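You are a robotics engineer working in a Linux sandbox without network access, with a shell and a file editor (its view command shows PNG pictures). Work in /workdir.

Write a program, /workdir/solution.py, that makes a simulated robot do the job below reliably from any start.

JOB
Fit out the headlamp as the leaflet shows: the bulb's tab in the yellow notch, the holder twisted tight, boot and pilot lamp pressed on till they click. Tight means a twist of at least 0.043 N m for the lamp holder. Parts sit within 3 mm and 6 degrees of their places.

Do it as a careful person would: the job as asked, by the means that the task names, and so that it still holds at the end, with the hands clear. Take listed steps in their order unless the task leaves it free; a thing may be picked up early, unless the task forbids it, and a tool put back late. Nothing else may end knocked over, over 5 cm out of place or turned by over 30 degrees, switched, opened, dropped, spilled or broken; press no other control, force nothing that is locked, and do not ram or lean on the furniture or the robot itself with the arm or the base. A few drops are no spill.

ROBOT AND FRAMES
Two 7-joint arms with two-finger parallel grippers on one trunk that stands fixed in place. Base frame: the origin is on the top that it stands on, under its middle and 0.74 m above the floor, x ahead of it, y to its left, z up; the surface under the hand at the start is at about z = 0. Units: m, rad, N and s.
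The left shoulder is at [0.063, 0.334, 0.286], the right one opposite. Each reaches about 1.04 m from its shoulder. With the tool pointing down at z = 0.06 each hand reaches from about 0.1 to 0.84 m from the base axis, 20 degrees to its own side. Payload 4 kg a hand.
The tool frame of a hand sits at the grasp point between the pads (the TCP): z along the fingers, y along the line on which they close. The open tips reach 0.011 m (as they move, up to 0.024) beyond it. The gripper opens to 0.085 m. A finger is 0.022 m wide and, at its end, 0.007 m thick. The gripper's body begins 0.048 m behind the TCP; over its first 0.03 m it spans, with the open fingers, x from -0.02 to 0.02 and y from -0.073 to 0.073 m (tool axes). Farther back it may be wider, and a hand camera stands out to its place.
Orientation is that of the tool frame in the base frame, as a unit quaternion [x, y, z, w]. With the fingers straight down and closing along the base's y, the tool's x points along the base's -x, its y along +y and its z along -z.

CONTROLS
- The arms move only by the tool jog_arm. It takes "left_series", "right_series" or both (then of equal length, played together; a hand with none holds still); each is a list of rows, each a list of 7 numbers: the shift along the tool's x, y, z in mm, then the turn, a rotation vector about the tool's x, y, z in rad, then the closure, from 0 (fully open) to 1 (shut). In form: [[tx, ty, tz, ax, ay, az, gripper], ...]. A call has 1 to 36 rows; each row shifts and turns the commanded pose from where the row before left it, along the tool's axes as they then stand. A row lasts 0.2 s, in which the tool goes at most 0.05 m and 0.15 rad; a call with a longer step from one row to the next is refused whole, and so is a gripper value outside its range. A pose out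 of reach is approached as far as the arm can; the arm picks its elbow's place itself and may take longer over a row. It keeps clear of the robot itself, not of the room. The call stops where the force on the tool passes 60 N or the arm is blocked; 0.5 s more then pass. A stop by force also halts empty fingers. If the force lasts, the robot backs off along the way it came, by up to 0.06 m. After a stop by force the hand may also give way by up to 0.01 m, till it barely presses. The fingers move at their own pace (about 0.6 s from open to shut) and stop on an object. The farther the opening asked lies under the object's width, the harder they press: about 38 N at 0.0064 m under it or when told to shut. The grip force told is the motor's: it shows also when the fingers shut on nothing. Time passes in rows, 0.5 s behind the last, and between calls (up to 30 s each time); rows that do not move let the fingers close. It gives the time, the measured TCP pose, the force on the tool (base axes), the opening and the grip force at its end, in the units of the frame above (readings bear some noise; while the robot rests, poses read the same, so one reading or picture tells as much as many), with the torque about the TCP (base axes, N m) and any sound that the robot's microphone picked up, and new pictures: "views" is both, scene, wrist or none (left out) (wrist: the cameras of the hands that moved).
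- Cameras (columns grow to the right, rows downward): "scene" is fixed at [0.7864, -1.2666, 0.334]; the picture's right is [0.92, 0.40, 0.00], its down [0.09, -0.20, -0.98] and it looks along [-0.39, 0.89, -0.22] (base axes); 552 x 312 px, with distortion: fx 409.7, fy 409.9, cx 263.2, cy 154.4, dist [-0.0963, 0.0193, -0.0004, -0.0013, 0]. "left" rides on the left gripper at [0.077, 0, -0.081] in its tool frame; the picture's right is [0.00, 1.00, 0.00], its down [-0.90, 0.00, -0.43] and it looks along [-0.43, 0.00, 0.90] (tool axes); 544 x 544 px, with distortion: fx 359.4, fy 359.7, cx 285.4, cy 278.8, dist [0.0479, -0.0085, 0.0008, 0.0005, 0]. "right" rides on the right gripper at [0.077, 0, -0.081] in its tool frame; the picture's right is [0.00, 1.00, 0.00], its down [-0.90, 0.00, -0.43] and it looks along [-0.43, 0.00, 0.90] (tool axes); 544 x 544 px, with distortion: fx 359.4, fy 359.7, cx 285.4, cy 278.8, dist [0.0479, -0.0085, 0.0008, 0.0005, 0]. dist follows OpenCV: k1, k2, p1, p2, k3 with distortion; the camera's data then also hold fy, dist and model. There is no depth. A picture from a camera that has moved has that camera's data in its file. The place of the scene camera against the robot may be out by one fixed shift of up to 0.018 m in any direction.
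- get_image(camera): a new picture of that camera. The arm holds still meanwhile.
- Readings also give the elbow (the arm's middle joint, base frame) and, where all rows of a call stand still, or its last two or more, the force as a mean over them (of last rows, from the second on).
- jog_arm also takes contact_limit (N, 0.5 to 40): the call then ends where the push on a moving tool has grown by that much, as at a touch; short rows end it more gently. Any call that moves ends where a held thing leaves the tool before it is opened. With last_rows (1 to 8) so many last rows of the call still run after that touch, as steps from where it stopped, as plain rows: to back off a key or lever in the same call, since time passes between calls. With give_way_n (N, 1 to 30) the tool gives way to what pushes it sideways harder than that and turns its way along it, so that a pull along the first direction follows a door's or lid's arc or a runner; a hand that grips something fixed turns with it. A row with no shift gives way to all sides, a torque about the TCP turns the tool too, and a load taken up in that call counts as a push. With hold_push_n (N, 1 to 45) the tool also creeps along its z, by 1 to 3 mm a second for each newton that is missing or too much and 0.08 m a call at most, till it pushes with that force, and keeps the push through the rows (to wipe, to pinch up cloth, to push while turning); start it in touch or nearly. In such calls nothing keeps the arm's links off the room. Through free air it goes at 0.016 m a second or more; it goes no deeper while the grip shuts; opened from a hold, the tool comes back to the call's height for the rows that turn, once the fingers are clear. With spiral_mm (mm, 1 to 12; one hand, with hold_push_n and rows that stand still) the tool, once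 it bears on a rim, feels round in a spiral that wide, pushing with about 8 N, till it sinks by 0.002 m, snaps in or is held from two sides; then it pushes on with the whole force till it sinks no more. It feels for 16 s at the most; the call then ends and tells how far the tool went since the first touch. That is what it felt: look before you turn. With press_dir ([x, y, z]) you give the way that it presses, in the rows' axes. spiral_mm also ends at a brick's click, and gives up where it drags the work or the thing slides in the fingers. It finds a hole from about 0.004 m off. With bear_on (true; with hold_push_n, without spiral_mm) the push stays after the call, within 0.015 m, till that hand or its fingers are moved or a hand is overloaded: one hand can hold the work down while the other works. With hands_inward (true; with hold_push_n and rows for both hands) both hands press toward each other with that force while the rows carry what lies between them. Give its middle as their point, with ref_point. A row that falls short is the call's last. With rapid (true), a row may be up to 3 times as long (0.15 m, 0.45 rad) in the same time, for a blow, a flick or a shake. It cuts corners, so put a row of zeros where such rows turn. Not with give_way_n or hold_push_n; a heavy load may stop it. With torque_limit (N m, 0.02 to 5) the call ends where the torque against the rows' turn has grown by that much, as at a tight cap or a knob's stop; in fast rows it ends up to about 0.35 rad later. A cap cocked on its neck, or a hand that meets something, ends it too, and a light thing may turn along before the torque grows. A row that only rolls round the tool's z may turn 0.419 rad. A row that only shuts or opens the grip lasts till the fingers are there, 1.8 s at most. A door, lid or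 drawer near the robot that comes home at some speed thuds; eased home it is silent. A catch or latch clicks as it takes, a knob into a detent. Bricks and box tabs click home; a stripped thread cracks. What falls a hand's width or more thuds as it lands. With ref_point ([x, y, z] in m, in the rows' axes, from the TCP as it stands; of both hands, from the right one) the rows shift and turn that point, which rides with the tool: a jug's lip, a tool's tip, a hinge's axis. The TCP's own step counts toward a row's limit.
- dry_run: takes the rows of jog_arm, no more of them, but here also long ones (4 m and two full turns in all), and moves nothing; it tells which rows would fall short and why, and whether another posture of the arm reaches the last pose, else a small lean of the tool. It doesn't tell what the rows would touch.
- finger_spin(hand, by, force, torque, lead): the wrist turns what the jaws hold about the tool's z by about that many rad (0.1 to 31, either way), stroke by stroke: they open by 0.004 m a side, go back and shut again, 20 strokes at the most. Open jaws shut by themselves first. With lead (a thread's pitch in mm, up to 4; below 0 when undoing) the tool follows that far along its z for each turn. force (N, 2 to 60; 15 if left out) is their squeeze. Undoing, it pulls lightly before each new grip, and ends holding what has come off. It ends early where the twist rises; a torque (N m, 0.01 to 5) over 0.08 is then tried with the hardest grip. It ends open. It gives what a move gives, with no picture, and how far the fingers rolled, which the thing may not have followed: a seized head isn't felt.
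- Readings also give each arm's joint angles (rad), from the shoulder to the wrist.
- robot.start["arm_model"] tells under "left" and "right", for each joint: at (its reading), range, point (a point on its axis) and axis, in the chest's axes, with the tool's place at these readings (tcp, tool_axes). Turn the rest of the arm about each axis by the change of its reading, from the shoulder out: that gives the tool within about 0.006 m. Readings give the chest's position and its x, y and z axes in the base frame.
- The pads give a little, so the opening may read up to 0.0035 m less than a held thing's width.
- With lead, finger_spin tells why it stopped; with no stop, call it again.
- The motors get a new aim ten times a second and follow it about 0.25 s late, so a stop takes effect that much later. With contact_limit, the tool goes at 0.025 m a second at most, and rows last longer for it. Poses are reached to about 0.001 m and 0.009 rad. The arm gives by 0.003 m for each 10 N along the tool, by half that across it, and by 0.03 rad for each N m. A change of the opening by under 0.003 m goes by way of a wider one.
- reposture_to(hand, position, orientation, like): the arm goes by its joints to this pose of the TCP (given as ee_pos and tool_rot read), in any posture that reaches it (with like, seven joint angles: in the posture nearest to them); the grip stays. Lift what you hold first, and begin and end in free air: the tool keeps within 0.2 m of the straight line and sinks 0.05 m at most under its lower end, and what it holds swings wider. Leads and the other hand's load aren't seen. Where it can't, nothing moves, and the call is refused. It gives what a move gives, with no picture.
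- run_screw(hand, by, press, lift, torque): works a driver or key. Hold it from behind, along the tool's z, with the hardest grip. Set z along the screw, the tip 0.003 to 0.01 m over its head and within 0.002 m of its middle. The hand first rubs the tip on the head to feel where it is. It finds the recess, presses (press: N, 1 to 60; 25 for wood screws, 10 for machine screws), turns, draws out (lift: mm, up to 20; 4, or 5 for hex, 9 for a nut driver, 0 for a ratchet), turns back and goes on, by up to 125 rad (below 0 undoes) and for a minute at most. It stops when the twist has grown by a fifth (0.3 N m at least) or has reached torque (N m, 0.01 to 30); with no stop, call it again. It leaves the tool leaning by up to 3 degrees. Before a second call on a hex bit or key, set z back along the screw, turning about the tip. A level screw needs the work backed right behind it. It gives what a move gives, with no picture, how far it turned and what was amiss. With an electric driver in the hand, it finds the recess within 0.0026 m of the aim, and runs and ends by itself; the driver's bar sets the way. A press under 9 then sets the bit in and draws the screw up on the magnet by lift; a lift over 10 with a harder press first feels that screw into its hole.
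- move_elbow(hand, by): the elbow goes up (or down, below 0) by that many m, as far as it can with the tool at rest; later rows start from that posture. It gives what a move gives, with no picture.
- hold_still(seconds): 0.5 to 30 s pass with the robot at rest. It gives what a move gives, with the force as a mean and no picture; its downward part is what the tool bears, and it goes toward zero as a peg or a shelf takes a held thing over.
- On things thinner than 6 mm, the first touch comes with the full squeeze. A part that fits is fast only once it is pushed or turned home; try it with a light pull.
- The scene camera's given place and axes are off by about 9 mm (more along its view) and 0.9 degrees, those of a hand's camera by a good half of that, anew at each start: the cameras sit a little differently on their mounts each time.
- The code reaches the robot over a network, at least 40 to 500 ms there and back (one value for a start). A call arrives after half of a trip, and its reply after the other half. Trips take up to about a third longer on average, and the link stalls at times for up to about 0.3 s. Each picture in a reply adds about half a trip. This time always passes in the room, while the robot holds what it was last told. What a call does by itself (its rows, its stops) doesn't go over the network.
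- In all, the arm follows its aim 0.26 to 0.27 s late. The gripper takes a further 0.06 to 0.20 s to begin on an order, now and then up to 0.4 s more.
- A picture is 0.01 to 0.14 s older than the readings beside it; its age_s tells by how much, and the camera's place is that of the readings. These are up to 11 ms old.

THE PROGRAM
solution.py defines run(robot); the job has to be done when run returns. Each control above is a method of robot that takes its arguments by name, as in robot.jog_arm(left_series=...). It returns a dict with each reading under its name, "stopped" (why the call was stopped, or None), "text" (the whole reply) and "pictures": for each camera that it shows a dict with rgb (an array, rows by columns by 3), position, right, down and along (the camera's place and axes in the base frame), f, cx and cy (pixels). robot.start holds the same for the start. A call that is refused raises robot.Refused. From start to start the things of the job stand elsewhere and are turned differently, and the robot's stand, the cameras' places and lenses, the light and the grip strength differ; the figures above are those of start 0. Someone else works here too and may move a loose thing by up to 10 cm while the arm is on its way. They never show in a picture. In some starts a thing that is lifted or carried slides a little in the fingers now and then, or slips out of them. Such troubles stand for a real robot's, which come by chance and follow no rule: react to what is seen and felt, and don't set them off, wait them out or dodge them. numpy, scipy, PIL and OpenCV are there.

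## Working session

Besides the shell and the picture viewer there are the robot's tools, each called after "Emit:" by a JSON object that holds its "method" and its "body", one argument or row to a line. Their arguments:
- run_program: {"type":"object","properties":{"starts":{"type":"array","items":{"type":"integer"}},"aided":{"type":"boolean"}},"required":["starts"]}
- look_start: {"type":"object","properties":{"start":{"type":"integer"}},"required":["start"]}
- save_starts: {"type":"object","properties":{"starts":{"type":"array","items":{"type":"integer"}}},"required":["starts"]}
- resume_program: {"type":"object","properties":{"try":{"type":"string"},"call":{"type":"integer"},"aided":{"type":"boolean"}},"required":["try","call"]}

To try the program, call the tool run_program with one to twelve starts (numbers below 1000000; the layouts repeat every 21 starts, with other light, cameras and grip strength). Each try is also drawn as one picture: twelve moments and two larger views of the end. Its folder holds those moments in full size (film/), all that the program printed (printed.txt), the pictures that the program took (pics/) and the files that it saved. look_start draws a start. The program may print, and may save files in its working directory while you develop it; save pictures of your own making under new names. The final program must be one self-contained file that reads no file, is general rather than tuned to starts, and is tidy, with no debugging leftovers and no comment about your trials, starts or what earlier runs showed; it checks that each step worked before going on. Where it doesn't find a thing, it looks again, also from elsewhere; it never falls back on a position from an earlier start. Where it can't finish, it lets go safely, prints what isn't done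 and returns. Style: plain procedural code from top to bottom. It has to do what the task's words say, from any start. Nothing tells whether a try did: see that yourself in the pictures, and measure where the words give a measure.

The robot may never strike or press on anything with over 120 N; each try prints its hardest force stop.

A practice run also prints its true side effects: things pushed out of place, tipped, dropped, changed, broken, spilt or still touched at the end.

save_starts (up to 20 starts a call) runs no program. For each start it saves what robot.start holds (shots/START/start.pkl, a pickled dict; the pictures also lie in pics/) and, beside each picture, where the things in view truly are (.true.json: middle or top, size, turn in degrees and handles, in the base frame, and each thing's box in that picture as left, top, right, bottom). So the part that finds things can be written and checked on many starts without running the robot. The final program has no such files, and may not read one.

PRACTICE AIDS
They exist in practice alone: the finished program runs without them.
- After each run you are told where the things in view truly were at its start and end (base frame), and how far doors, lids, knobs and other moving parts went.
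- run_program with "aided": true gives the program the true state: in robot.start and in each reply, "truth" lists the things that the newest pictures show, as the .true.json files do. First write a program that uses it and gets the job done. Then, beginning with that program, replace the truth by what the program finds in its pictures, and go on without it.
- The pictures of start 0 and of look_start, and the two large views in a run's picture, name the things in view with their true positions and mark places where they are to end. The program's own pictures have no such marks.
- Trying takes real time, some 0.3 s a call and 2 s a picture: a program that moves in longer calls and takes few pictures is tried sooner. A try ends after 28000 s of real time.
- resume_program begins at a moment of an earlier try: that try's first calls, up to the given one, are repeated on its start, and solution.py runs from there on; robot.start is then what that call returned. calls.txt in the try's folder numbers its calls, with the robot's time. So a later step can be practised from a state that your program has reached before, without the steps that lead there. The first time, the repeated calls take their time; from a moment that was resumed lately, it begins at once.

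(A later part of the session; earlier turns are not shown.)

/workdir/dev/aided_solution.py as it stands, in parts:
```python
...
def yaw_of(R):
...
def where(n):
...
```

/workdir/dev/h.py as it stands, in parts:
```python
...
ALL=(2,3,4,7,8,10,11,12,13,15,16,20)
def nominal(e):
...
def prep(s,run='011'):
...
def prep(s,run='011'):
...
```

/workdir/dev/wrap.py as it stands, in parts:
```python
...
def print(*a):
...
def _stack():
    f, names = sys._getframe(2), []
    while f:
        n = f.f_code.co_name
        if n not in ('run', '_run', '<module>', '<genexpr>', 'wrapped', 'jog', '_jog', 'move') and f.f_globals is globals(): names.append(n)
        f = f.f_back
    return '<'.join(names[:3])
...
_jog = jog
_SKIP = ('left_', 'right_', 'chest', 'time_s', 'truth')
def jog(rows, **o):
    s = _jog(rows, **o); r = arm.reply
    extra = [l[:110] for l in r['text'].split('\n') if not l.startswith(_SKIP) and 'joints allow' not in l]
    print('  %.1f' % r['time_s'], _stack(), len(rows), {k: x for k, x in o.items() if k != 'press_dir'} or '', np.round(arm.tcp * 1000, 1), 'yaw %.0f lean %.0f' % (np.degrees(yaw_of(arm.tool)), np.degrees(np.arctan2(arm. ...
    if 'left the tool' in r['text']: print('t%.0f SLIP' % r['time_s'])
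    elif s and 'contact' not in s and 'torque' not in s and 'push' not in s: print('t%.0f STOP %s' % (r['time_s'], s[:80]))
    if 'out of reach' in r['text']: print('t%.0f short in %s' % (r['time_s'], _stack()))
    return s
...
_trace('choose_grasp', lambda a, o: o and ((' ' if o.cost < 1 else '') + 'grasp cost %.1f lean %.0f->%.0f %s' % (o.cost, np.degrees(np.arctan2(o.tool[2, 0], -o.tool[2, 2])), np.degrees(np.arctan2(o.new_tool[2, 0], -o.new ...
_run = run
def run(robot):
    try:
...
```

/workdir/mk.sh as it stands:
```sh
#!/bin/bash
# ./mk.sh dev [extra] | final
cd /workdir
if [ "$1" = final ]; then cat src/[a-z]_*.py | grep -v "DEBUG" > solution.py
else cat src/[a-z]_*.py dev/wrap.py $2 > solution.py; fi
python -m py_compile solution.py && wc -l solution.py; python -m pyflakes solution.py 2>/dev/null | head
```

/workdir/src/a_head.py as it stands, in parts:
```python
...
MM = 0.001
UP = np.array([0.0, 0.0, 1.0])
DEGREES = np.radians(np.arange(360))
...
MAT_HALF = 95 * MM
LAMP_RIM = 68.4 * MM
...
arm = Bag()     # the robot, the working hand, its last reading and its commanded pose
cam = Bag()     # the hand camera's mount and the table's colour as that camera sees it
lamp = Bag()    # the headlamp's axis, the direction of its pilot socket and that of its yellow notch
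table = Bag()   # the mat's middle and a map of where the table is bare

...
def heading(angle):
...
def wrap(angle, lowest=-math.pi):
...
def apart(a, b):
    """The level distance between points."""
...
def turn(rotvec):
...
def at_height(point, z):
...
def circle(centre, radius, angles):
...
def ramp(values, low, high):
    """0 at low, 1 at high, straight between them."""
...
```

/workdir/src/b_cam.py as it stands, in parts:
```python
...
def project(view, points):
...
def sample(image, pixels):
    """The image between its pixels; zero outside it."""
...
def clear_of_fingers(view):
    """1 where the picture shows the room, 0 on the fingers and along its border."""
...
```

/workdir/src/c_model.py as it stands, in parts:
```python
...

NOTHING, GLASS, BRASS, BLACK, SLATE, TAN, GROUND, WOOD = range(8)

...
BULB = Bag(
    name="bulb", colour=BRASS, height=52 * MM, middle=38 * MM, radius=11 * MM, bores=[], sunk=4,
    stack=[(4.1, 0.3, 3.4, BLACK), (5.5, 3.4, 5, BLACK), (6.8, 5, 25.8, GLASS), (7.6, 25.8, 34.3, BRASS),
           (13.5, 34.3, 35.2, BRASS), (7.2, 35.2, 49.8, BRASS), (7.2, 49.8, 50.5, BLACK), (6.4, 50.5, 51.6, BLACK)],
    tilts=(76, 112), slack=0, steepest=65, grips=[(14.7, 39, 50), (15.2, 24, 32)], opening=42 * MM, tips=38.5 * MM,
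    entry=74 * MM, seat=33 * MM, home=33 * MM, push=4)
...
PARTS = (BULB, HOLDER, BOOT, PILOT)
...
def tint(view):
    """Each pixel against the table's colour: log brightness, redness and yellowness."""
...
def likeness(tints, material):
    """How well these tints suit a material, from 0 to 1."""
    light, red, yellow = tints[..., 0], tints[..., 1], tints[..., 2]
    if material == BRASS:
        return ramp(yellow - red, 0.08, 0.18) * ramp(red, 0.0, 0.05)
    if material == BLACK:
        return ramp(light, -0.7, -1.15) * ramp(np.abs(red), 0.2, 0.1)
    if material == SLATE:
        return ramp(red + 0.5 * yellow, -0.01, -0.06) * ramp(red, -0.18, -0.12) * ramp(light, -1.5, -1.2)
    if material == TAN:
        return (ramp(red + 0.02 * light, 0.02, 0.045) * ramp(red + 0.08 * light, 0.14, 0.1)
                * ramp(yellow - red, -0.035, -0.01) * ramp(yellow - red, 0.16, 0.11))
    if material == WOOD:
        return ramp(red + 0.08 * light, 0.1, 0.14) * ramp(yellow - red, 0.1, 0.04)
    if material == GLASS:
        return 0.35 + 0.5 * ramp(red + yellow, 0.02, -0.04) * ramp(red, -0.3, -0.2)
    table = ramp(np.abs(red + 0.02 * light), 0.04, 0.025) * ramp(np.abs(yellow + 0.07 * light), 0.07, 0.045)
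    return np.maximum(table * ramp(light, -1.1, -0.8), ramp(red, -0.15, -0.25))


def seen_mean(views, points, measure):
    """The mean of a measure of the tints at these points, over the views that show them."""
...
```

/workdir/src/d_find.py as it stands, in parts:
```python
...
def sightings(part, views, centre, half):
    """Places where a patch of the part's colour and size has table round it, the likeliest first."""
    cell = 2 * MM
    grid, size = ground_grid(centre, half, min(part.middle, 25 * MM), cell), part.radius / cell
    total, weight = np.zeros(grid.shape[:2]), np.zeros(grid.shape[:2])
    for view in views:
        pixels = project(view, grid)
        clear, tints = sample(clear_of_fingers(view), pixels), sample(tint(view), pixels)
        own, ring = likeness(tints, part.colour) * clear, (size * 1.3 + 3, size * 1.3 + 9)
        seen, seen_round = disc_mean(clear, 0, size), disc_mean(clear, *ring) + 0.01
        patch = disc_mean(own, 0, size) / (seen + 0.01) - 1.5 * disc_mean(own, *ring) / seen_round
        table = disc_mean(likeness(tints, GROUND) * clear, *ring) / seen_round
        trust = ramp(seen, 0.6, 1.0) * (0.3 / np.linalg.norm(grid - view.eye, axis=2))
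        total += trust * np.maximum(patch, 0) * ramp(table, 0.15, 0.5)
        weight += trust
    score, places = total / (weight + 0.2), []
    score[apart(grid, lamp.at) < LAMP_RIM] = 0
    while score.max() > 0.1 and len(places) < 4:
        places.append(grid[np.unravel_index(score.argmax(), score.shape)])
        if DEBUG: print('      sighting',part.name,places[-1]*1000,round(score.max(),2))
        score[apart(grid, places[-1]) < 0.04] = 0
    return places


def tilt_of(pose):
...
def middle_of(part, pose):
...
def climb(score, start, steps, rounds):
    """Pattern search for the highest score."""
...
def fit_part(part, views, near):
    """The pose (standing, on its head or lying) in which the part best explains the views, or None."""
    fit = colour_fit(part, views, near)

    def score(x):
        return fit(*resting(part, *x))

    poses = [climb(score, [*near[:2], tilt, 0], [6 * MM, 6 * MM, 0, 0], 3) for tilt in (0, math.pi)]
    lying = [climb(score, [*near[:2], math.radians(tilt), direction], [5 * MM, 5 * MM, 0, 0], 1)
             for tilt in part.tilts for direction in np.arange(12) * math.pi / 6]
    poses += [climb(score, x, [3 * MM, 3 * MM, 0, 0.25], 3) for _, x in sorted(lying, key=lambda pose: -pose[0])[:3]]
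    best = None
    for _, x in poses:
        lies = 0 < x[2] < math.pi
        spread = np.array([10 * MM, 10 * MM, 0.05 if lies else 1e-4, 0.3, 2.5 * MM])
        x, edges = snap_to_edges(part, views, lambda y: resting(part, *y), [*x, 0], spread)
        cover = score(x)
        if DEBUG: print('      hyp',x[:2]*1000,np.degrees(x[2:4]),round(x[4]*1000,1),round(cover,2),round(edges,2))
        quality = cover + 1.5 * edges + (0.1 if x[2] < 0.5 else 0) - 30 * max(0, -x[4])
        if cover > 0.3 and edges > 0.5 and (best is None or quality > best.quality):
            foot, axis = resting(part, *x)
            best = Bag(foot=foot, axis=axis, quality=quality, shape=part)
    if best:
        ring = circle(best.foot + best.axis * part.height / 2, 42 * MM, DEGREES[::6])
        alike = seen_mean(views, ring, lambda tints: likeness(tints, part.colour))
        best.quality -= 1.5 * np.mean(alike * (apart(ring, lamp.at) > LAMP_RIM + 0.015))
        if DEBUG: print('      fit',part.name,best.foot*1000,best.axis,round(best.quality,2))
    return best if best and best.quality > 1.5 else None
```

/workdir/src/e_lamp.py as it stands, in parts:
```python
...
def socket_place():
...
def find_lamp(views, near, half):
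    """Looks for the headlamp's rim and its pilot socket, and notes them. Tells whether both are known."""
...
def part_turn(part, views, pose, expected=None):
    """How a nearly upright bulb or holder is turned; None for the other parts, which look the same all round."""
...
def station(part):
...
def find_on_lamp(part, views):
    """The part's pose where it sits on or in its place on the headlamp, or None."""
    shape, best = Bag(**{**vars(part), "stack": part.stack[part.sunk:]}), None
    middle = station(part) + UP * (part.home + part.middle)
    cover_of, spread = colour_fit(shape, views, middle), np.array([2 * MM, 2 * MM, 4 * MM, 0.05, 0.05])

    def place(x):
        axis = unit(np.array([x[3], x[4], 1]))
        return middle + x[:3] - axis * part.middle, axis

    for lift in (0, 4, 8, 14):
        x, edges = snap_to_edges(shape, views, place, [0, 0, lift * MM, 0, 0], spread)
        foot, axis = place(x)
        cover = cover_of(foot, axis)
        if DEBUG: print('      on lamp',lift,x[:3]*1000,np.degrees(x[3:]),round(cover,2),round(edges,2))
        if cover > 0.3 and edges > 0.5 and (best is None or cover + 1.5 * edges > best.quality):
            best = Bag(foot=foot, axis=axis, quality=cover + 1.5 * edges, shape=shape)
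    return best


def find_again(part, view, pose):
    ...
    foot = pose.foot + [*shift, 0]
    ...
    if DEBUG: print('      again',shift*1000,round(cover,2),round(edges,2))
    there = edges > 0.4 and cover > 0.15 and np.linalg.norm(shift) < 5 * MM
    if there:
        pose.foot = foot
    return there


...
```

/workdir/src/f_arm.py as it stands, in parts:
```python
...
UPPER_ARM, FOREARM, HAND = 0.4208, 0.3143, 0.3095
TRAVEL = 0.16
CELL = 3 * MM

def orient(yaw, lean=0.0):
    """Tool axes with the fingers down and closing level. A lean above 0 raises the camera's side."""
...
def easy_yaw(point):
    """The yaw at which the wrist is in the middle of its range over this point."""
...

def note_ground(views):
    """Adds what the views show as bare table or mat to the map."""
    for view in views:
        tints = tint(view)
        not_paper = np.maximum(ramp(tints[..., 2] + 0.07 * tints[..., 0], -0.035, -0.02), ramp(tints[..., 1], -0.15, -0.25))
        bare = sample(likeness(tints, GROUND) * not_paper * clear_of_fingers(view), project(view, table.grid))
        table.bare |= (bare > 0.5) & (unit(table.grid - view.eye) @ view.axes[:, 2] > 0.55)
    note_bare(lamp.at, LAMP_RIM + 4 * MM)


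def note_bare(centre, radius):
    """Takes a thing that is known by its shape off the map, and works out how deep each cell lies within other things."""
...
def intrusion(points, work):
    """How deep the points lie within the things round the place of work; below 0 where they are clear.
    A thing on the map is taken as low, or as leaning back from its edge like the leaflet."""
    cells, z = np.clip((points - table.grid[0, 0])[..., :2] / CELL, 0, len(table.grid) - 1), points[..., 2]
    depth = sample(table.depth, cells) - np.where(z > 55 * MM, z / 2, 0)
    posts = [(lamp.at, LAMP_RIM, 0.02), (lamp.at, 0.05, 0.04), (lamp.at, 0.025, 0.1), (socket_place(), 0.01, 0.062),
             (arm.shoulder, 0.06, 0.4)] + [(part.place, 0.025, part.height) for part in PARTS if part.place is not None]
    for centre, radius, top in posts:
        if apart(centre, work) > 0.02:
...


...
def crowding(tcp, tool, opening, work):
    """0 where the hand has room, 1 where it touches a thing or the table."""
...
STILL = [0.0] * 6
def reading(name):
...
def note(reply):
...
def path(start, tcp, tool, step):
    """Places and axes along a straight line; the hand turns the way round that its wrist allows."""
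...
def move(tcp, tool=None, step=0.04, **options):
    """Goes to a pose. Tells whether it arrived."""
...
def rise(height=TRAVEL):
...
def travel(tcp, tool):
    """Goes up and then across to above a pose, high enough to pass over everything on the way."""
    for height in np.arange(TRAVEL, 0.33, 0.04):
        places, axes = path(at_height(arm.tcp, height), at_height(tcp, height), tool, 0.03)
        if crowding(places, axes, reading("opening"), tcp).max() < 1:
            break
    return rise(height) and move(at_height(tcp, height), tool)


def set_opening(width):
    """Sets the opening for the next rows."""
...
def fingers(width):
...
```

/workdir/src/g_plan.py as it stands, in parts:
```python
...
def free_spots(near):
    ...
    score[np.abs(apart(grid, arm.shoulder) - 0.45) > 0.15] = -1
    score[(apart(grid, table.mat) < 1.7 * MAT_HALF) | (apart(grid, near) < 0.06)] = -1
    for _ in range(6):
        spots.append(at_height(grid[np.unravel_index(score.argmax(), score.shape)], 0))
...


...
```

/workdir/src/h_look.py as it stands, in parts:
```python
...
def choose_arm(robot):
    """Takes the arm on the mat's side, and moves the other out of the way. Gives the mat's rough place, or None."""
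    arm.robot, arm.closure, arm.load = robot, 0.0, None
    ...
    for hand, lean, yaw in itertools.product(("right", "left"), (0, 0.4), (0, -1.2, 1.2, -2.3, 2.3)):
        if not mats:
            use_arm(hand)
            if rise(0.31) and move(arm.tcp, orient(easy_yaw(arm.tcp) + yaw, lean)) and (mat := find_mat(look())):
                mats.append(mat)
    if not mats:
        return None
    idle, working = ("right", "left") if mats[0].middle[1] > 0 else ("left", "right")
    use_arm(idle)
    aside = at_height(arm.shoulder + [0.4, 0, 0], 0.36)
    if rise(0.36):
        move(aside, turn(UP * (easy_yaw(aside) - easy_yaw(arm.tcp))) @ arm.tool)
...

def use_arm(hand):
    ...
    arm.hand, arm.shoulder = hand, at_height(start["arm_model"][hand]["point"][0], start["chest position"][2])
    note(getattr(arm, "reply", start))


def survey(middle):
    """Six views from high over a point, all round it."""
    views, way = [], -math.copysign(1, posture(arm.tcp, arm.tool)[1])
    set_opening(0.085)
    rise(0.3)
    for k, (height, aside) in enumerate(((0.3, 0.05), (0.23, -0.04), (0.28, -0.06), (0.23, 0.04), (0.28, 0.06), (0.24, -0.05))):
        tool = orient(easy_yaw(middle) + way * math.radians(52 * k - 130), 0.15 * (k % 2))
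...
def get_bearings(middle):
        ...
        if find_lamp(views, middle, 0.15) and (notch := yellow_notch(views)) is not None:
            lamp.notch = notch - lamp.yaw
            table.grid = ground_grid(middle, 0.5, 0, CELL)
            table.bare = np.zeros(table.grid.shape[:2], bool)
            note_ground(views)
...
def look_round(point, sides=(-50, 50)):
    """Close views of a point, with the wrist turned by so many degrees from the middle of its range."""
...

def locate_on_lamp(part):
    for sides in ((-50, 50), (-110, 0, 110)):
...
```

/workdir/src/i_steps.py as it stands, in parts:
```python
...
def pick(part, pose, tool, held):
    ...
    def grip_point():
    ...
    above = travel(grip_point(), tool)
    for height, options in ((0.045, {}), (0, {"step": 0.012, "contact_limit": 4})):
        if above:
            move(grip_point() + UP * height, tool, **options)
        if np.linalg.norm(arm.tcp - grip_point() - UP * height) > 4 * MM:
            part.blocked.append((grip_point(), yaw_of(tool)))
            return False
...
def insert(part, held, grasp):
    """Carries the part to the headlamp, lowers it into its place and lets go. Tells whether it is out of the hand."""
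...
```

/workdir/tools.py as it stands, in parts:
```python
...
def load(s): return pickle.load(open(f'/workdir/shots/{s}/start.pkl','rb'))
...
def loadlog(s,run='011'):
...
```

View /workdir/tmp/v.png

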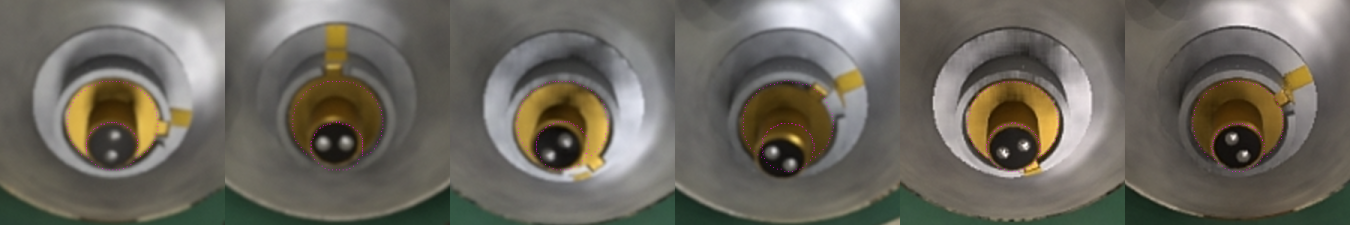

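```bash
cd /workdir; grep -m1 -A8 "sighting bulb" runs/013_start16/trace.txt | head -3; grep -B7 -m1 "fit bulb" runs/013_start16/trace.txt | cut -c1-120; python - <<'E'
import re
def sub(f,a,b):
    s=open(f).read(); assert s.count(a)==1,(f,a,s.count(a)); open(f,'w').write(s.replace(a,b))
sub('src/h_look.py','''    if not mats:
        return None
    idle, working = ("right", "left") if mats[0].middle[1] > 0 else ("left", "right")
    use_arm(idle)
    aside = at_height(arm.shoulder + [0.4, 0, 0], 0.36)
    if rise(0.36):
        move(aside, turn(UP * (easy_yaw(aside) - easy_yaw(arm.tcp))) @ arm.tool)
    use_arm(working)
    return mats[0].middle
''','''    if mats:
        use_arm("left" if mats[0].middle[1] > 0 else "right")
    return mats[0].middle if mats else None
''')
sub('src/h_look.py','''"""Takes the arm on the mat's side, and moves the other out of the way. Gives the mat's rough place, or None."""''','''"""Takes the arm on the mat's side. Gives the mat's rough place, or None."""''')
sub('src/h_look.py','''    note(getattr(arm, "reply", start))
''','''    note(getattr(arm, "reply", start))
    arm.idle = np.array(arm.reply["left_ee_pos" if hand == "right" else "right_ee_pos"])
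''')
sub('src/h_look.py','''            lamp.notch = notch - lamp.yaw
''','''            lamp.notch = notch - lamp.yaw
            find_leaflet(views)
''')
sub('src/c_model.py','''GROUND, WOOD = range(8)''','''GROUND, WOOD, PAPER = range(9)''')
sub('src/c_model.py','''    if material == GLASS:
''','''    if material == PAPER:
        return ramp(yellow + 0.07 * light, -0.02, -0.035) * ramp(red, -0.25, -0.15)
    if material == GLASS:
''')
sub('src/f_arm.py','''        tints = tint(view)
        not_paper = np.maximum(ramp(tints[..., 2] + 0.07 * tints[..., 0], -0.035, -0.02), ramp(tints[..., 1], -0.15, -0.25))
        bare = sample(likeness(tints, GROUND) * not_paper * clear_of_fingers(view), project(view, table.grid))
''','''        ground = likeness(tint(view), GROUND) * (1 - likeness(tint(view), PAPER))
        bare = sample(ground * clear_of_fingers(view), project(view, table.grid))
''')
sub('src/f_arm.py','''def note_ground(views):''','''def find_leaflet(views):
    """Notes the middle of the leaflet's lower edge, and the direction in which its page leans back."""
    along, up = (values.ravel() for values in np.meshgrid(np.linspace(-0.28, 0.28, 29), (-0.04, -0.012, 0.012, 0.04)))
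    page = (np.abs(along) < LEAFLET_HALF) & (up > 0)
    offsets = np.column_stack([np.minimum(up, up / 2), along, np.maximum(up, 0)])

    def score(x):
        points = table.mat + (offsets + [*x[:2], 0]) @ turn(UP * x[2]).T
        paper = seen_mean(views, points, lambda tints: likeness(tints, PAPER))
        return paper[page].mean() - paper[~page].mean()

    rough = max(itertools.product(np.arange(0.1, 0.27, 0.03), (-0.16, 0, 0.16), DEGREES[::10]), key=score)
    best, x = climb(score, rough, [0.02, 0.06, 0.1], 4)
    table.leaflet, table.back = table.mat + turn(UP * x[2]) @ [*x[:2], 0], x[2]
    if DEBUG: print('   leaflet', (table.leaflet + heading(table.back) * 0.097) * 1000, np.degrees(table.back) - 90, best)


def note_ground(views):''')
sub('src/f_arm.py','''    A thing on the map is taken as low, or as leaning back from its edge like the leaflet."""
    cells, z = np.clip((points - table.grid[0, 0])[..., :2] / CELL, 0, len(table.grid) - 1), points[..., 2]
    depth = sample(table.depth, cells) - np.where(z > 55 * MM, z / 2, 0)
    posts = [(lamp.at, LAMP_RIM, 0.02), (lamp.at, 0.05, 0.04), (lamp.at, 0.025, 0.1), (socket_place(), 0.01, 0.062),
             (arm.shoulder, 0.06, 0.4)] + [(part.place, 0.025, part.height) for part in PARTS if part.place is not None]
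''','''    A thing on the map is taken as a low heap. What is behind the leaflet can't be seen, and is kept out of."""
    cells, z = np.clip((points - table.grid[0, 0])[..., :2] / CELL, 0, len(table.grid) - 1), points[..., 2]
    back, along, _ = np.moveaxis((points - table.leaflet) @ turn(UP * table.back), -1, 0)
    depth = np.max([np.minimum(sample(table.depth, cells) - np.where(z > 55 * MM, z / 2, 0), 0.12 - z),
                    np.min([back - z / 2, LEAFLET_HALF + 0.03 - np.abs(along), LEAFLET_TOP - z], 0),
                    back - LEAFLET_DEPTH,
                    np.minimum(0.11 - apart(points, arm.idle), z - arm.idle[2] + 0.13)], 0)
    posts = [(lamp.at, LAMP_RIM, 0.02), (lamp.at, 0.05, 0.04), (lamp.at, 0.025, 0.1), (socket_place(), 0.01, 0.062),
             (arm.shoulder, 0.06, 0.4)] + [(part.place, 0.025, part.height) for part in PARTS if part.place is not None]
''')
sub('src/f_arm.py','''TRAVEL = 0.16
''','''LEAFLET_HALF, LEAFLET_TOP, LEAFLET_DEPTH = 0.21, 0.27, 0.21
TRAVEL = 0.16
''')
sub('src/f_arm.py','''    for height in np.arange(TRAVEL, 0.33, 0.04):
        places, axes = path(at_height(arm.tcp, height), at_height(tcp, height), tool, 0.03)
        if crowding(places, axes, reading("opening"), tcp).max() < 1:
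            break
    return rise(height) and move(at_height(tcp, height), tool)
''','''    def risk(z):
        places, axes = path(at_height(arm.tcp, z), at_height(tcp, z), tool, 0.03)
        return max(0.5, crowding(places, axes, max(reading("opening"), 0.085 * (1 - arm.closure)), tcp).max())

    height = min(np.arange(TRAVEL, 0.37, 0.04), key=risk)
    return rise(height) and move(at_height(tcp, height), tool)
''')
sub('src/a_head.py',"# the mat's middle and a map of where the table is bare","# the mat's middle, the leaflet's place and a map of where the table is bare")
sub('src/g_plan.py','''    score[(apart(grid, table.mat) < 1.7 * MAT_HALF) | (apart(grid, near) < 0.06)] = -1
''','''    score[(np.abs(apart(grid, table.mat) - 0.26) > 0.1) | (apart(grid, near) < 0.06)] = -1
''')
sub('src/e_lamp.py',"if cover > 0.3 and edges > 0.5 and (best is None or cover","if cover > 0.35 and edges > 0.3 and (best is None or cover")
E
cat > dev/t_leaflet.py <<'E'
exec(open('/workdir/dev/h.py').read())
DEBUG=False
for s,run in [(s,'011') for s in ALL]+[(s,'013') for s in (23,3,29,28,32,16)]:
    V,m=prep(s,run); table.mat=m[0]; t0=time.time(); find_leaflet(V[:6]); T={}
    for v in V[:6]: T.update(v.T)
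    t=T['leaflet']; back=math.radians(t['yaw']+90); d=(table.leaflet+heading(table.back)*0.097-at_height(t['centre'],0))@turn(UP*back)
    print(s,run,'back %.0f along %.0f yaw %.1f  t %.1f'%(d[0]*1000,d[1]*1000,np.degrees(wrap(table.back-back)),time.time()-t0))
E
python dev/t_leaflet.py
```

```text
      sighting bulb [ 625.9  -477.87   25.  ] 0.76
      sighting lamp holder [ 417.9  -679.87   12.  ] 0.73
      sighting lamp holder [ 163.9  -221.87   12.  ] 0.42
  look 7 bulb/look_round<locate_near TRUE [0.623, -0.477, 0.026] yaw 162.0 tilt 0 foot 0.0
      sighting bulb [ 623.9  -477.87   25.  ] 0.69
      hyp [ 621.89 -478.04] [-0.  0.] -0.6 0.45 0.73
      hyp [ 620.12 -475.38] [180.   0.] 1.1 0.23 0.49
      hyp [ 616.81 -476.41] [112.15 332.24] 0.2 0.36 0.35
      hyp [ 619.91 -478.38] [111.95  75.56] -0.3 0.34 0.44
      hyp [ 619.84 -478.32] [112.05  76.22] -0.3 0.33 0.43
      fit bulb [ 621.89 -478.04   -0.85] [-0. -0.  1.] 1.62
2 011 back 3 along -8 yaw 2.1  t 1.1
3 011 back -1 along -2 yaw 1.9  t 1.3
4 011 back 1 along 4 yaw -4.0  t 1.4
7 011 back -2 along -1 yaw 2.4  t 1.6
8 011 back 12 along -27 yaw 11.0  t 1.8
10 011 back 2 along -9 yaw -1.1  t 2.0
11 011 back -2 along 3 yaw 1.1  t 2.4
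12 011 back -8 along 2 yaw -0.1  t 2.4
13 011 back 3 along 7 yaw -2.9  t 2.2
15 011 back 6 along 51 yaw -0.3  t 2.5
16 011 back -0 along -19 yaw 3.7  t 2.4
20 011 back 0 along 5 yaw -0.4  t 2.3
23 013 back 3 along -0 yaw 2.1  t 2.1
3 013 back -0 along 5 yaw -1.7  t 2.4
29 013 back -4 along 3 yaw 0.3  t 2.4
28 013 back -2 along 3 yaw 0.3  t 1.9
32 013 back -4 along 3 yaw -0.3  t 2.4
16 013 back 3 along 5 yaw 2.3  t 2.4
```

```bash
cd /workdir; python - <<'E'
s=open('src/f_arm.py').read()
a=s.index('def find_leaflet'); b=s.index('def note_ground')
s=s[:a]+'''def find_leaflet(views):
    """Notes the middle of the leaflet's lower edge, and the direction in which its page leans back."""
    rows = np.array([-40, -15, -5, 5, 15, 40, 80]) * MM
    along, up = (values.ravel() for values in np.meshgrid(np.linspace(-0.28, 0.28, 29), rows))
    page = (np.abs(along) < LEAFLET_HALF) & (up > 0)
    offsets = np.column_stack([np.minimum(up, up / 2), along, np.maximum(up, 0)])

    def score(x):
        points = table.mat + turn(UP * x[2]) @ [*x[:2], 0] + offsets @ turn(UP * (x[2] + x[3])).T
        paper = seen_mean(views, points, lambda tints: likeness(tints, PAPER))
        return paper[page].mean() - paper[~page].mean()

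    rough = sorted(itertools.product((0.12, 0.16, 0.2), (-0.12, 0, 0.12), DEGREES[::10], [0]), key=score)[-4:]
    x = max((climb(score, x, [0.02, 0.04, 0, 0.1], 4) for x in rough), key=lambda result: result[0])[1]
    table.leaflet, table.back = table.mat + turn(UP * x[2]) @ [*x[:2], 0], x[2] + x[3]
    if DEBUG: print('   leaflet', (table.leaflet + heading(table.back) * 0.097) * 1000, np.degrees(table.back) - 90)


'''+s[b:]
open('src/f_arm.py','w').write(s)
E
python dev/t_leaflet.py | tr '\n' ';'
```

```text
2 011 back 0 along -1 yaw -0.0  t 1.9;3 011 back 3 along 7 yaw -0.3  t 1.9;4 011 back 1 along -7 yaw 0.3  t 2.0;7 011 back 3 along 7 yaw -1.1  t 1.9;8 011 back 3 along 7 yaw -0.4  t 1.7;10 011 back 4 along -9 yaw 0.3  t 2.1;11 011 back 1 along -2 yaw 0.4  t 2.1;12 011 back -1 along 8 yaw -0.1  t 2.0;13 011 back 3 along 0 yaw -1.5  t 2.1;15 011 back 2 along 25 yaw 1.1  t 2.2;16 011 back 3 along -8 yaw 1.6  t 1.9;20 011 back 2 along 7 yaw -0.4  t 2.1;23 013 back 2 along 4 yaw -0.0  t 1.9;3 013 back -0 along 5 yaw -0.3  t 1.9;29 013 back 0 along 7 yaw -0.5  t 2.1;28 013 back 2 along 4 yaw 0.3  t 2.0;32 013 back 1 along 1 yaw -0.3  t 2.0;16 013 back -0 along 8 yaw -0.6  t 1.7;
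```

```bash
cd /workdir; cat > dev/t_settle.py <<'E'
exec(open('/workdir/dev/h.py').read())
for s in (23,3,29,28,32,16):
    L=loadlog(s,'013'); A=[];B=[]
    for e in L:
        nominal(e); A.append(cam.at*1000); B.append(Rotation.from_matrix(cam.axes).as_rotvec())
    A=np.array(A); d=np.linalg.norm(A-np.median(A,0),axis=1); B=np.array(B); b=np.degrees(np.linalg.norm(B-np.median(B,0),axis=1))
    print(s,np.median(A,0),np.percentile(d,[50,90,100]),np.percentile(b,[50,90,100]),[k for k in L[0]['pic'] if k not in('rgb',)] if s==23 else '')
E
python dev/t_settle.py; head -c 900 runs/013_start29/calls.txt; grep -c . runs/013_start29/calls.txt
```

```text
23 [ 76.59  -0.29 -80.91] [0.69 1.13 1.44] [0.14 0.2  0.35] ['position', 'right', 'down', 'along', 'f', 'cx', 'cy', 'fy', 'dist', 'model', 'age_s']
3 [ 76.35   0.97 -81.04] [1.1  2.18 2.86] [0.11 0.18 0.3 ] 
29 [ 77.12   0.76 -81.2 ] [0.98 1.57 2.33] [0.14 0.23 0.49] 
28 [ 76.31  -0.86 -81.18] [1.   1.84 2.58] [0.14 0.25 0.56] 
32 [ 77.11   0.94 -81.09] [1.24 1.9  2.59] [0.15 0.23 0.4 ] 
16 [ 76.66  -0.72 -81.19] [0.89 1.3  1.96] [0.09 0.18 0.48] 
1 1.3 s jog_arm
2 4.0 s jog_arm
3 5.8 s jog_arm
4 6.2 s get_image
5 9.0 s jog_arm
6 9.4 s get_image
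7 12.1 s jog_arm
8 12.5 s get_image
9 15.3 s jog_arm
10 15.6 s get_image
11 18.4 s jog_arm
12 18.8 s get_image
13 21.6 s jog_arm
14 21.9 s get_image
15 34.4 s jog_arm
16 34.7 s get_image
17 38.8 s jog_arm
18 39.2 s get_image
19 46.6 s jog_arm
20 47.9 s jog_arm
21 48.3 s get_image
22 51.4 s jog_arm
23 51.8 s get_image
24 53.6 s jog_arm
25 55.5 s jog_arm
26 55.9 s get_image
27 60.1 s jog_arm
28 60.5 s get_image
29 67.7 s jog_arm
30 69.0 s jog_arm
31 69.4 s get_image
32 72.5 s jog_arm
33 73.0 s get_image
34 74.9 s jog_arm
35 76.4 s jog_arm
36 80.1 s jog_arm
37 80.5 s get_image
38 81.3 s get_image
39 83.7 s jog_arm
40 84.9 s jog_arm
41 85.3 s get_image
42 87.7 s jog_arm
43 88.0 s get_image
44 91.0 s jog_arm
45 91.4 s get_image
46 93.8 s jog_arm
47 96.6 s jog_arm
48 98.5 s jog_arm
49 99.8 s jog256
```

```bash
cd /workdir; cat > dev/t_settle.py <<'E'
exec(open('/workdir/dev/h.py').read())
for s,run in ((3,'011'),(16,'011'),(3,'013'),(32,'013')):
    L=loadlog(s,run); A=[]
    for e in L:
        nominal(e); A.append(cam.at*1000)
    A=np.array(A); d=np.linalg.norm(A-np.median(A,0),axis=1); print(s,run,np.median(A,0),np.percentile(d,[50,90,100]))
for k,e in enumerate(L[:30]):
    h=e['hand']; R=Rotation.from_quat(e['r'][h+'_tool_rot']).as_matrix()
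    print(k,e['name'][:34].ljust(34),R@(A[k]-[77,0,-81]),e['pic']['age_s'],np.array(e['pic']['position'])*1000)
d=load(3); print(d['right_ee_pos'],d['right_tool_rot'],{k:v for k,v in d['pictures']['right'].items() if k!='rgb'})
E
python dev/t_settle.py; grep -n "get_image\|views=" dev/aided_solution.py
```

```text
3 011 [ 76.93   1.19 -81.05] [0.64 2.38 2.85]
16 011 [ 76.33  -0.59 -81.2 ] [0.66 1.68 2.24]
3 013 [ 76.35   0.97 -81.04] [1.1  2.18 2.86]
32 013 [ 77.11   0.94 -81.09] [1.24 1.9  2.59]
0 /survey<get_bearings               [-0.07 -1.75  0.35] 0.05 [ 385.1 -495.4  380.9]
1 /survey<get_bearings               [-0.29 -0.82  0.14] 0.021 [ 503.6 -574.4  321.9]
2 /survey<get_bearings               [-0.19 -0.37 -0.12] 0.028 [ 571.4 -520.4  360.8]
3 /survey<get_bearings               [-0.38 -1.47  0.22] 0.042 [ 541.7 -539.   321.4]
4 /survey<get_bearings               [-0.52 -1.75 -0.03] 0.036 [ 569.9 -473.2  360.8]
5 /survey<get_bearings               [ 0.09 -1.67 -0.13] 0.023 [ 409.3 -457.4  332.3]
6 bulb/look_round<locate_near        [-0.16 -0.68 -0.16] 0.039 [ 416.6 -609.7  241.1]
7 bulb/look_round<locate_near        [-0.1  -1.26 -0.  ] 0.049 [ 332.5 -691.8  241.2]
8 bulb/pick<fit                      [-0.2  -1.27  0.28] 0.045 [ 415.4 -587.2  186.5]
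9 bulb/pick<fit                      [-0.1  -1.57 -0.32] 0.045 [ 416.6 -588.1  142.5]
10 bulb/see_lamp<insert               [-0.1  -1.82  0.11] 0.025 [ 468.3 -576.1  241.4]
11 bulb/check_hold<insert             [-0.1  -1.72  0.11] 0.026 [ 468.3 -576.   241.4]
12 bulb/check_hold<line_up            [-0.47 -1.42 -0.01] 0.033 [ 469.4 -575.3  217.9]
13 bulb/check_hold<insert             [-0.32 -1.25  0.19] 0.049 [ 468.3 -575.   188.1]
14 bulb/look_round<locate_on_lamp     [-0.55 -1.21  0.02] 0.026 [ 497.5 -572.5  239. ]
15 bulb/look_round<locate_on_lamp     [-0.37 -1.84  0.69] 0.046 [ 541.7 -462.4  241.2]
16 lamp holder/look_round<locate_near [-0.71 -0.44 -0.08] 0.044 [ 657.6 -597.1  240.4]
17 lamp holder/look_round<locate_near [ 0.04 -1.69  0.2 ] 0.041 [ 601.  -701.8  239.4]
18 lamp holder/pick<fit               [-0.64 -1.19 -0.24] 0.048 [ 600.4 -701.   163.8]
19 lamp holder/pick<fit               [-0.44 -1.59  0.56] 0.024 [ 600.4 -701.9  119.4]
20 lamp holder/see_lamp<insert        [ 0.11 -1.95  0.03] 0.028 [ 542.9 -459.5  242.1]
21 lamp holder/check_hold<insert      [ 0.21 -2.05 -0.07] 0.029 [ 543.  -459.6  242. ]
22 lamp holder/check_hold<line_up     [-0.42 -1.37  0.44] 0.033 [ 542.1 -461.1  210.4]
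23 lamp holder/check_hold<line_up     [-0.64 -1.77  0.44] 0.034 [ 541.3 -462.2  208.7]
24 lamp holder/look_round<locate_on_l [-0.46 -1.35 -0.09] 0.042 [ 542.3 -460.4  239.1]
25 lamp holder/look_round<locate_on_l [ 0.06 -1.42 -0.42] 0.028 [ 497.4 -570.   239.8]
26 lamp holder/pick<tighten           [-0.19 -1.46  0.44] 0.02 [ 483.  -420.7  226.2]
27 lamp holder/pick<tighten           [-0.49 -1.36  0.44] 0.036 [ 482.6 -420.3  181.5]
28 lamp holder/look_round<locate_on_l [-1.03 -1.64  0.15] 0.036 [ 497.9 -570.6  240.8]
29 lamp holder/look_round<locate_on_l [-0.08 -0.9  -0.11] 0.022 [ 543.  -460.9  240.9]
[0.432, -0.6275, 0.2678] [-0.001, 1.0, 0.0, 0.0] {'position': array([ 0.35, -0.63,  0.35]), 'right': array([-0.,  1., -0.]), 'down': array([0.9 , 0.  , 0.43]), 'along': array([ 0.43, -0.  , -0.9 ]), 'f': 359.4, 'cx': 285.4, 'cy': 278.8, 'fy': 359.7, 'dist': array([ 0.05, -0.01,  0.  ,  0.  ,  0.  ]), 'model': 'radial', 'age_s': 0.019}
65:    r=st.robot.get_image(camera=cam or st.hand)
```

```bash
cd /workdir; python - <<'E'
def sub(f,a,b):
    s=open(f).read(); assert s.count(a)==1,(f,a,s.count(a)); open(f,'w').write(s.replace(a,b))
s=open('src/h_look.py').read()
a=s.index('def locate_on_lamp')
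s=s[:a]+'''def search_lamp(part):
    """Yields the part's pose if it is in its place on the headlamp."""
    for sides in ((-50, 50), (-110, 0, 110)):
        views = look_round(lamp.at, sides)
        find_lamp(views, lamp.at, 0.12)
        if pose := find_on_lamp(part, views):
            pose.views, pose.on_lamp = views, True
            yield pose


def search_near(part, places, sides=(-50, 50)):
    """Looks at each of these places, follows up what it sees from there, and yields the poses that it finds."""
    for _ in range(len(places) + 2):
        if not places:
            break
        near = places.pop(0)
        views = look_round(near, sides)
        poses = [pose for spot in sightings(part, views, near, 0.16)[:2] if (pose := fit_part(part, views, spot))]
        if poses:
            pose = max(poses, key=lambda pose: pose.quality)
            pose.views, pose.on_lamp = views, False
            if apart(middle_of(part, pose), near) < 0.05:
                yield pose
            else:
                places.insert(0, middle_of(part, pose))


def search(part):
    """Yields likely poses of the part: where it was last, then all over the table."""
    if part.place is not None:
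        if apart(part.place, station(part)) < 0.03:
            yield from search_lamp(part)
        yield from search_near(part, [part.place])
        yield from search_near(part, [part.place], (-110, 0, 110))
    views = survey(table.mat)
    find_lamp(views, lamp.at, 0.15)
    yield from search_near(part, sightings(part, views, table.mat, 0.48)[:3])
    yield from search_lamp(part)
    ring = circle(table.mat, 0.24, DEGREES[::40])
    yield from search_near(part, list(ring[intrusion(ring, table.mat) < 0.02]))


def locate(part):
    """The part's pose and turn, or None. A doubtful match counts only where the whole search finds no better."""
    set_opening(part.opening)
    pose = None
    for found in search(part):
        if pose is None or found.on_lamp or found.quality > pose.quality:
            pose = found
        if pose.on_lamp or pose.quality > 1.45:
            break
    if pose is None:
        return None
    part.place = middle_of(part, pose)
    pose.turn = part_turn(part, pose.views, pose)
    if part is BULB and pose.turn is None and tilt_of(pose) < 0.5:
        pose.turn = part_turn(part, pose.views + look_round(part.place, (-130, 130)), pose)
    for share in (0.2, 0.5, 0.8):
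        note_bare(pose.foot + pose.axis * part.height * share, part.radius + 4 * MM)
    return pose
'''
open('src/h_look.py','w').write(s)
sub('src/h_look.py','''    set_opening(0.085)
    rise(0.3)
''','''    rise(0.3)
''')
sub('src/d_find.py',"if cover > 0.3 and edges > 0.5 and (best","if cover > 0.25 and edges > 0.35 and (best")
sub('src/d_find.py',"best.quality > 1.5 else","best.quality > 1.15 else")
sub('src/d_find.py','''    score[apart(grid, lamp.at) < LAMP_RIM] = 0
''','''    score[(apart(grid, lamp.at) < LAMP_RIM) | ((grid - table.leaflet) @ heading(table.back) > 0.15)] = 0
''')
sub('src/e_lamp.py','''    there = edges > 0.4 and cover > 0.15 and np.linalg.norm(shift) < 5 * MM
    if there:
        pose.foot = foot
    return there
''','''    there = edges > 0.25 and np.linalg.norm(shift) < 5 * MM
    if there and edges > 0.35 and cover > 0.15:
        pose.foot = foot
    return there
''')
sub('src/i_steps.py','''    for height, options in ((0.045, {}), (0, {"step": 0.012, "contact_limit": 4})):
        if above:
            move(grip_point() + UP * height, tool, **options)
        if np.linalg.norm(arm.tcp - grip_point() - UP * height) > 4 * MM:
''','''    for height, options in ((0.045, {}), (0, {"step": 0.012, "contact_limit": 4})):
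        if above:
            move(grip_point() + UP * height, tool, **options)
        if np.linalg.norm(arm.tcp - grip_point() - UP * height) > (10 if height else 5) * MM:
''')
E
sed -i 's/^    set_opening(0.085)$//' src/h_look.py; grep -n "def survey" -A14 src/h_look.py | head -20
```

```text
28:def survey(middle):
29-    """Six views from high over a point, all round it."""
30-    views, way = [], -math.copysign(1, posture(arm.tcp, arm.tool)[1])
31-    rise(0.3)
32-    for k, (height, aside) in enumerate(((0.3, 0.05), (0.23, -0.04), (0.28, -0.06), (0.23, 0.04), (0.28, 0.06), (0.24, -0.05))):
33-        tool = orient(easy_yaw(middle) + way * math.radians(52 * k - 130), 0.15 * (k % 2))
34-        move(at_height(middle, height) + tool[:, 1] * aside, tool)
35-        views.append(look())
36-        if k == 2:
37-            raise_elbow()
38-    return views
39-
40-
41-def get_bearings(middle):
42-    """Calibrates the camera, and finds the headlamp, its notch, the free table and the parts. Tells whether it did."""
```

```bash
cd /workdir; awk '/^t151/{p=1} /^t306/{p=0} p' runs/013_start29/trace.txt | grep -v "hyp\|sighting\|rim\|socket\|home?\|^       \|look_round\|survey\|grasp lamp" | sed -e "s/'stops so far: 1'//" -e 's/ Mz [^ ]* / /' -e 's/ j \[[^]]*\]//' -e 's/lamp holder\///' | cut -c1-190
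```

```text
t151 SLIP
      fit lamp holder [ 329.51 -498.78   22.33] [-0.81 -0.47 -0.35] 1.42
      fit lamp holder [ 337.64 -527.75   22.43] [-0.93 -0.04 -0.35] 2.45
      fit lamp holder [ 336.79 -527.62   21.96] [-0.93 -0.04 -0.35] 2.3
t173 lamp h at [ 337. -528.   22.] tilt 111 q2.3
grasp cost 9.5 lean 0->-21 [ 334. -186.    0.]
grasp cost 9.5 lean 0->-21 [ 334. -186.    0.]
  197.0 travel<pick<fit 12  [ 304.  -528.   159.6] yaw -177 lean 0 F [-0.8, 2.0, 0.3] op 0.0554 []
  198.5 pick<fit 3  [ 304.6 -530.2   79.7] yaw -177 lean 0 F [-0.5, 0.1, -0.2] op 0.0554 []
  look 38 pick<fit TRUE [0.318, -0.528, 0.016] yaw -117.0 tilt 110 foot -0.017
      again [-0.1   0.27] 0.82 0.72
  202.0 pick<fit 4 {'contact_limit': 4} [ 304.5 -528.1   33.1] yaw -178 lean 0 F [-0.8, -0.4, -0.4] op 0.0554 []
  look 39 pick<fit TRUE [0.318, -0.528, 0.016] yaw -117.0 tilt 110 foot -0.017
      again [-0.54 -0.37] 0.88 0.64
  204.3 fingers<pick<fit 1  [ 304.5 -528.2   33.2] yaw -178 lean -0 F [0.4, 1.0, 0.4] op 0.027 []
  206.0 rise<travel<set_down 4  [ 305.3 -528.9  158.7] yaw -178 lean 0 F [-0.5, 0.6, 0.7] op 0.027 []
  209.0 travel<set_down<fit 10  [ 333.7 -187.2  158.4] yaw -230 lean -20 F [-0.5, -0.1, -0.4] op 0.0263 []
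  look 40 check_hold<set_down TRUE [0.338, -0.193, 0.139] yaw -139.0 tilt 88 foot 0.109
   held [30.8 -0.  11.3] slant 111.0 turn None
  212.0 set_down<fit 3  [ 323.5 -177.1   71.9] yaw -230 lean -21 F [-0.1, 0.4, 0.0] op 0.0263 []
  look 41 check_hold<set_down TRUE [0.328, -0.182, 0.052] yaw -138.0 tilt 88 foot 0.023
   held [30.7 -0.1 11.1] slant 111.6 turn None
  215.5 set_down<fit 1 {'contact_limit': 3} [ 324.2 -177.    46.1] yaw -230 lean -22 F [-0.2, -0.5, -0.3] op 0.0263 []
  218.2 set_down<fit 14 {'contact_limit': 1.5} [ 327.1 -174.5   40.8] yaw -230 lean -22 F [-0.2, 0.9, 0.6] op 0.0263 [, 'stopped in row 9 (right hand): the force on the tool changed by as mu
t218 STOP stopped in row 9 (right hand): the force on the tool changed by as much as was a
  219.7 fingers<let_go<set_down 1  [ 326.9 -174.5   40.8] yaw -230 lean -22 F [0.3, 0.8, -0.1] op 0.0566 []
  221.2 rise<let_go<set_down 3  [ 325.7 -172.5  157.5] yaw -230 lean -21 F [-0.8, 0.3, 0.7] op 0.0566 []
      fit lamp holder [ 309.91 -201.05   22.76] [-0.1   0.93 -0.35] 2.27
t228 lamp h at [ 310. -201.   23.] tilt 110 q2.3
grasp cost 6.4 lean -36->49 [ 478. -330.    0.]
grasp cost 6.4 lean -36->49 [ 478. -318.    0.]
  255.5 travel<pick<fit 29  [ 305.7 -164.7  160.4] yaw -84 lean -36 F [0.2, 0.1, 0.5] op 0.0566 []
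  257.2 pick<fit 3  [ 305.2 -163.1   74.3] yaw -84 lean -36 F [-0.5, -0.2, -0.4] op 0.0566 []
  look 47 pick<fit TRUE [0.307, -0.183, 0.016] yaw -161.0 tilt 110 foot -0.017
      again [-0.67  0.44] 0.93 0.93
  260.6 pick<fit 4 {'contact_limit': 4} [ 305.5 -163.8   31.9] yaw -84 lean -36 F [0.1, 0.2, 0.4] op 0.0566 []
  look 48 pick<fit TRUE [0.307, -0.183, 0.016] yaw -161.0 tilt 110 foot -0.017
      again [-0.15 -1.34] 0.98 0.7
  262.6 pick<fit 1 {'contact_limit': 4} [ 305.9 -165.    29.6] yaw -84 lean -36 F [-0.2, 0.2, 0.2] op 0.0566 []
  264.1 fingers<pick<fit 1  [ 305.8 -164.9   29.6] yaw -84 lean -36 F [-0.3, 0.2, -0.8] op 0.0267 []
  265.9 rise<travel<set_down 4  [ 306.6 -164.4  160.7] yaw -84 lean -36 F [-0.5, 0.0, 0.2] op 0.0166 []
  266.9 travel<set_down<fit 36  [ 306.6 -164.8  160.4] yaw -84 lean -36 F [0.8, 0.1, -0.3] op 0.0166 [, 'stopped in row 1 (right hand): the held thing left the tool; the commanded pose is no
t267 SLIP
      fit lamp holder [300.97 -54.46  -1.79] [-0.  0.  1.] 2.57
      fit lamp holder [300.89 -54.81  -1.47] [-0.  0.  1.] 2.55
      fit lamp holder [300.19 -55.5   -1.38] [-0. -0.  1.] 1.68
      red [ 0.1   0.33 -0.24]
```

```bash
cd /workdir; cat > dev/scen.py <<'E'

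# ================================================================ practice scenario: drops and a biased aim
_S = Bag(plan={}, rng=None, bias=np.zeros(3))
_insert, _lamp_pose, _run2 = insert, lamp_pose, run
def lamp_pose(*a):
    tcp, tool = _lamp_pose(*a)
    return tcp + _S.bias, tool
def insert(part, held, grasp):
    what = _S.plan.pop(part.name, None); _S.bias = np.zeros(3)
    if what == 'bias':
        _S.bias = heading(_S.rng.uniform(0, 6.28)) * 0.0032; print('SCEN bias', part.name)
    elif what:
        rise(); share = {'lift': 0.1, 'mid': 0.5, 'lamp': 1.0}[what]
        spot = arm.tcp + (station(part) - arm.tcp) * share + heading(_S.rng.uniform(0, 6.28)) * 0.015
        move(at_height(spot, 0.15), orient(yaw_of(arm.tool), _S.rng.uniform(-0.4, 0.4)))
        c = arm.closure; fingers(0.07); arm.closure = c; jog([STILL] * 3)
        print('t%.0f SCEN drop' % arm.reply['time_s'], what, part.name, np.round(arm.tcp * 1000))
    out = _insert(part, held, grasp); _S.bias = np.zeros(3)
    return out
def run(robot):
    _S.rng = np.random.default_rng(int(abs(robot.start['right_ee_pos'][1] * 1e4 + robot.start['left_ee_pos'][1] * 1e6)))
    _S.plan = dict(zip([p.name for p in PARTS], _S.rng.permutation(['lift', 'mid', 'lamp', 'bias'])))
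    _run2(robot)
E
python - <<'E'
def sub(f,a,b):
    s=open(f).read(); assert s.count(a)==1,(f,a,s.count(a)); open(f,'w').write(s.replace(a,b))
sub('dev/wrap.py',"_SKIP = ('left_', 'right_', 'chest', 'time_s', 'truth')","_SKIP = ('left_', 'right_', 'chest', 'time_s', 'truth', 'stops so far', 'hardest')")
sub('dev/wrap.py',"elif s and 'contact' not in s and","elif s and 'contact' not in s and 'as much as was' not in s and")
sub('dev/wrap.py',"    if 'out of reach'","    if 'leant' in r['text']: print('t%.0f LEANT' % r['time_s'])\n    if 'spiral_mm' in o: print('spiral', extra)\n    if 'out of reach'")
sub('dev/wrap.py',"_run = run\n","""_move = move
def move(tcp, *a, **k):
    ok = _move(tcp, *a, **k)
    if np.linalg.norm(arm.tcp - tcp) > 0.003: print('   miss', np.round((arm.tcp - tcp) * 1000, 1))
    return ok
_run = run
""")
sub('dev/wrap.py',"'_jog', 'move')","'_jog', 'move', '_move')")
E
./mk.sh dev dev/scen.py
```

```text
1515 solution.py
```

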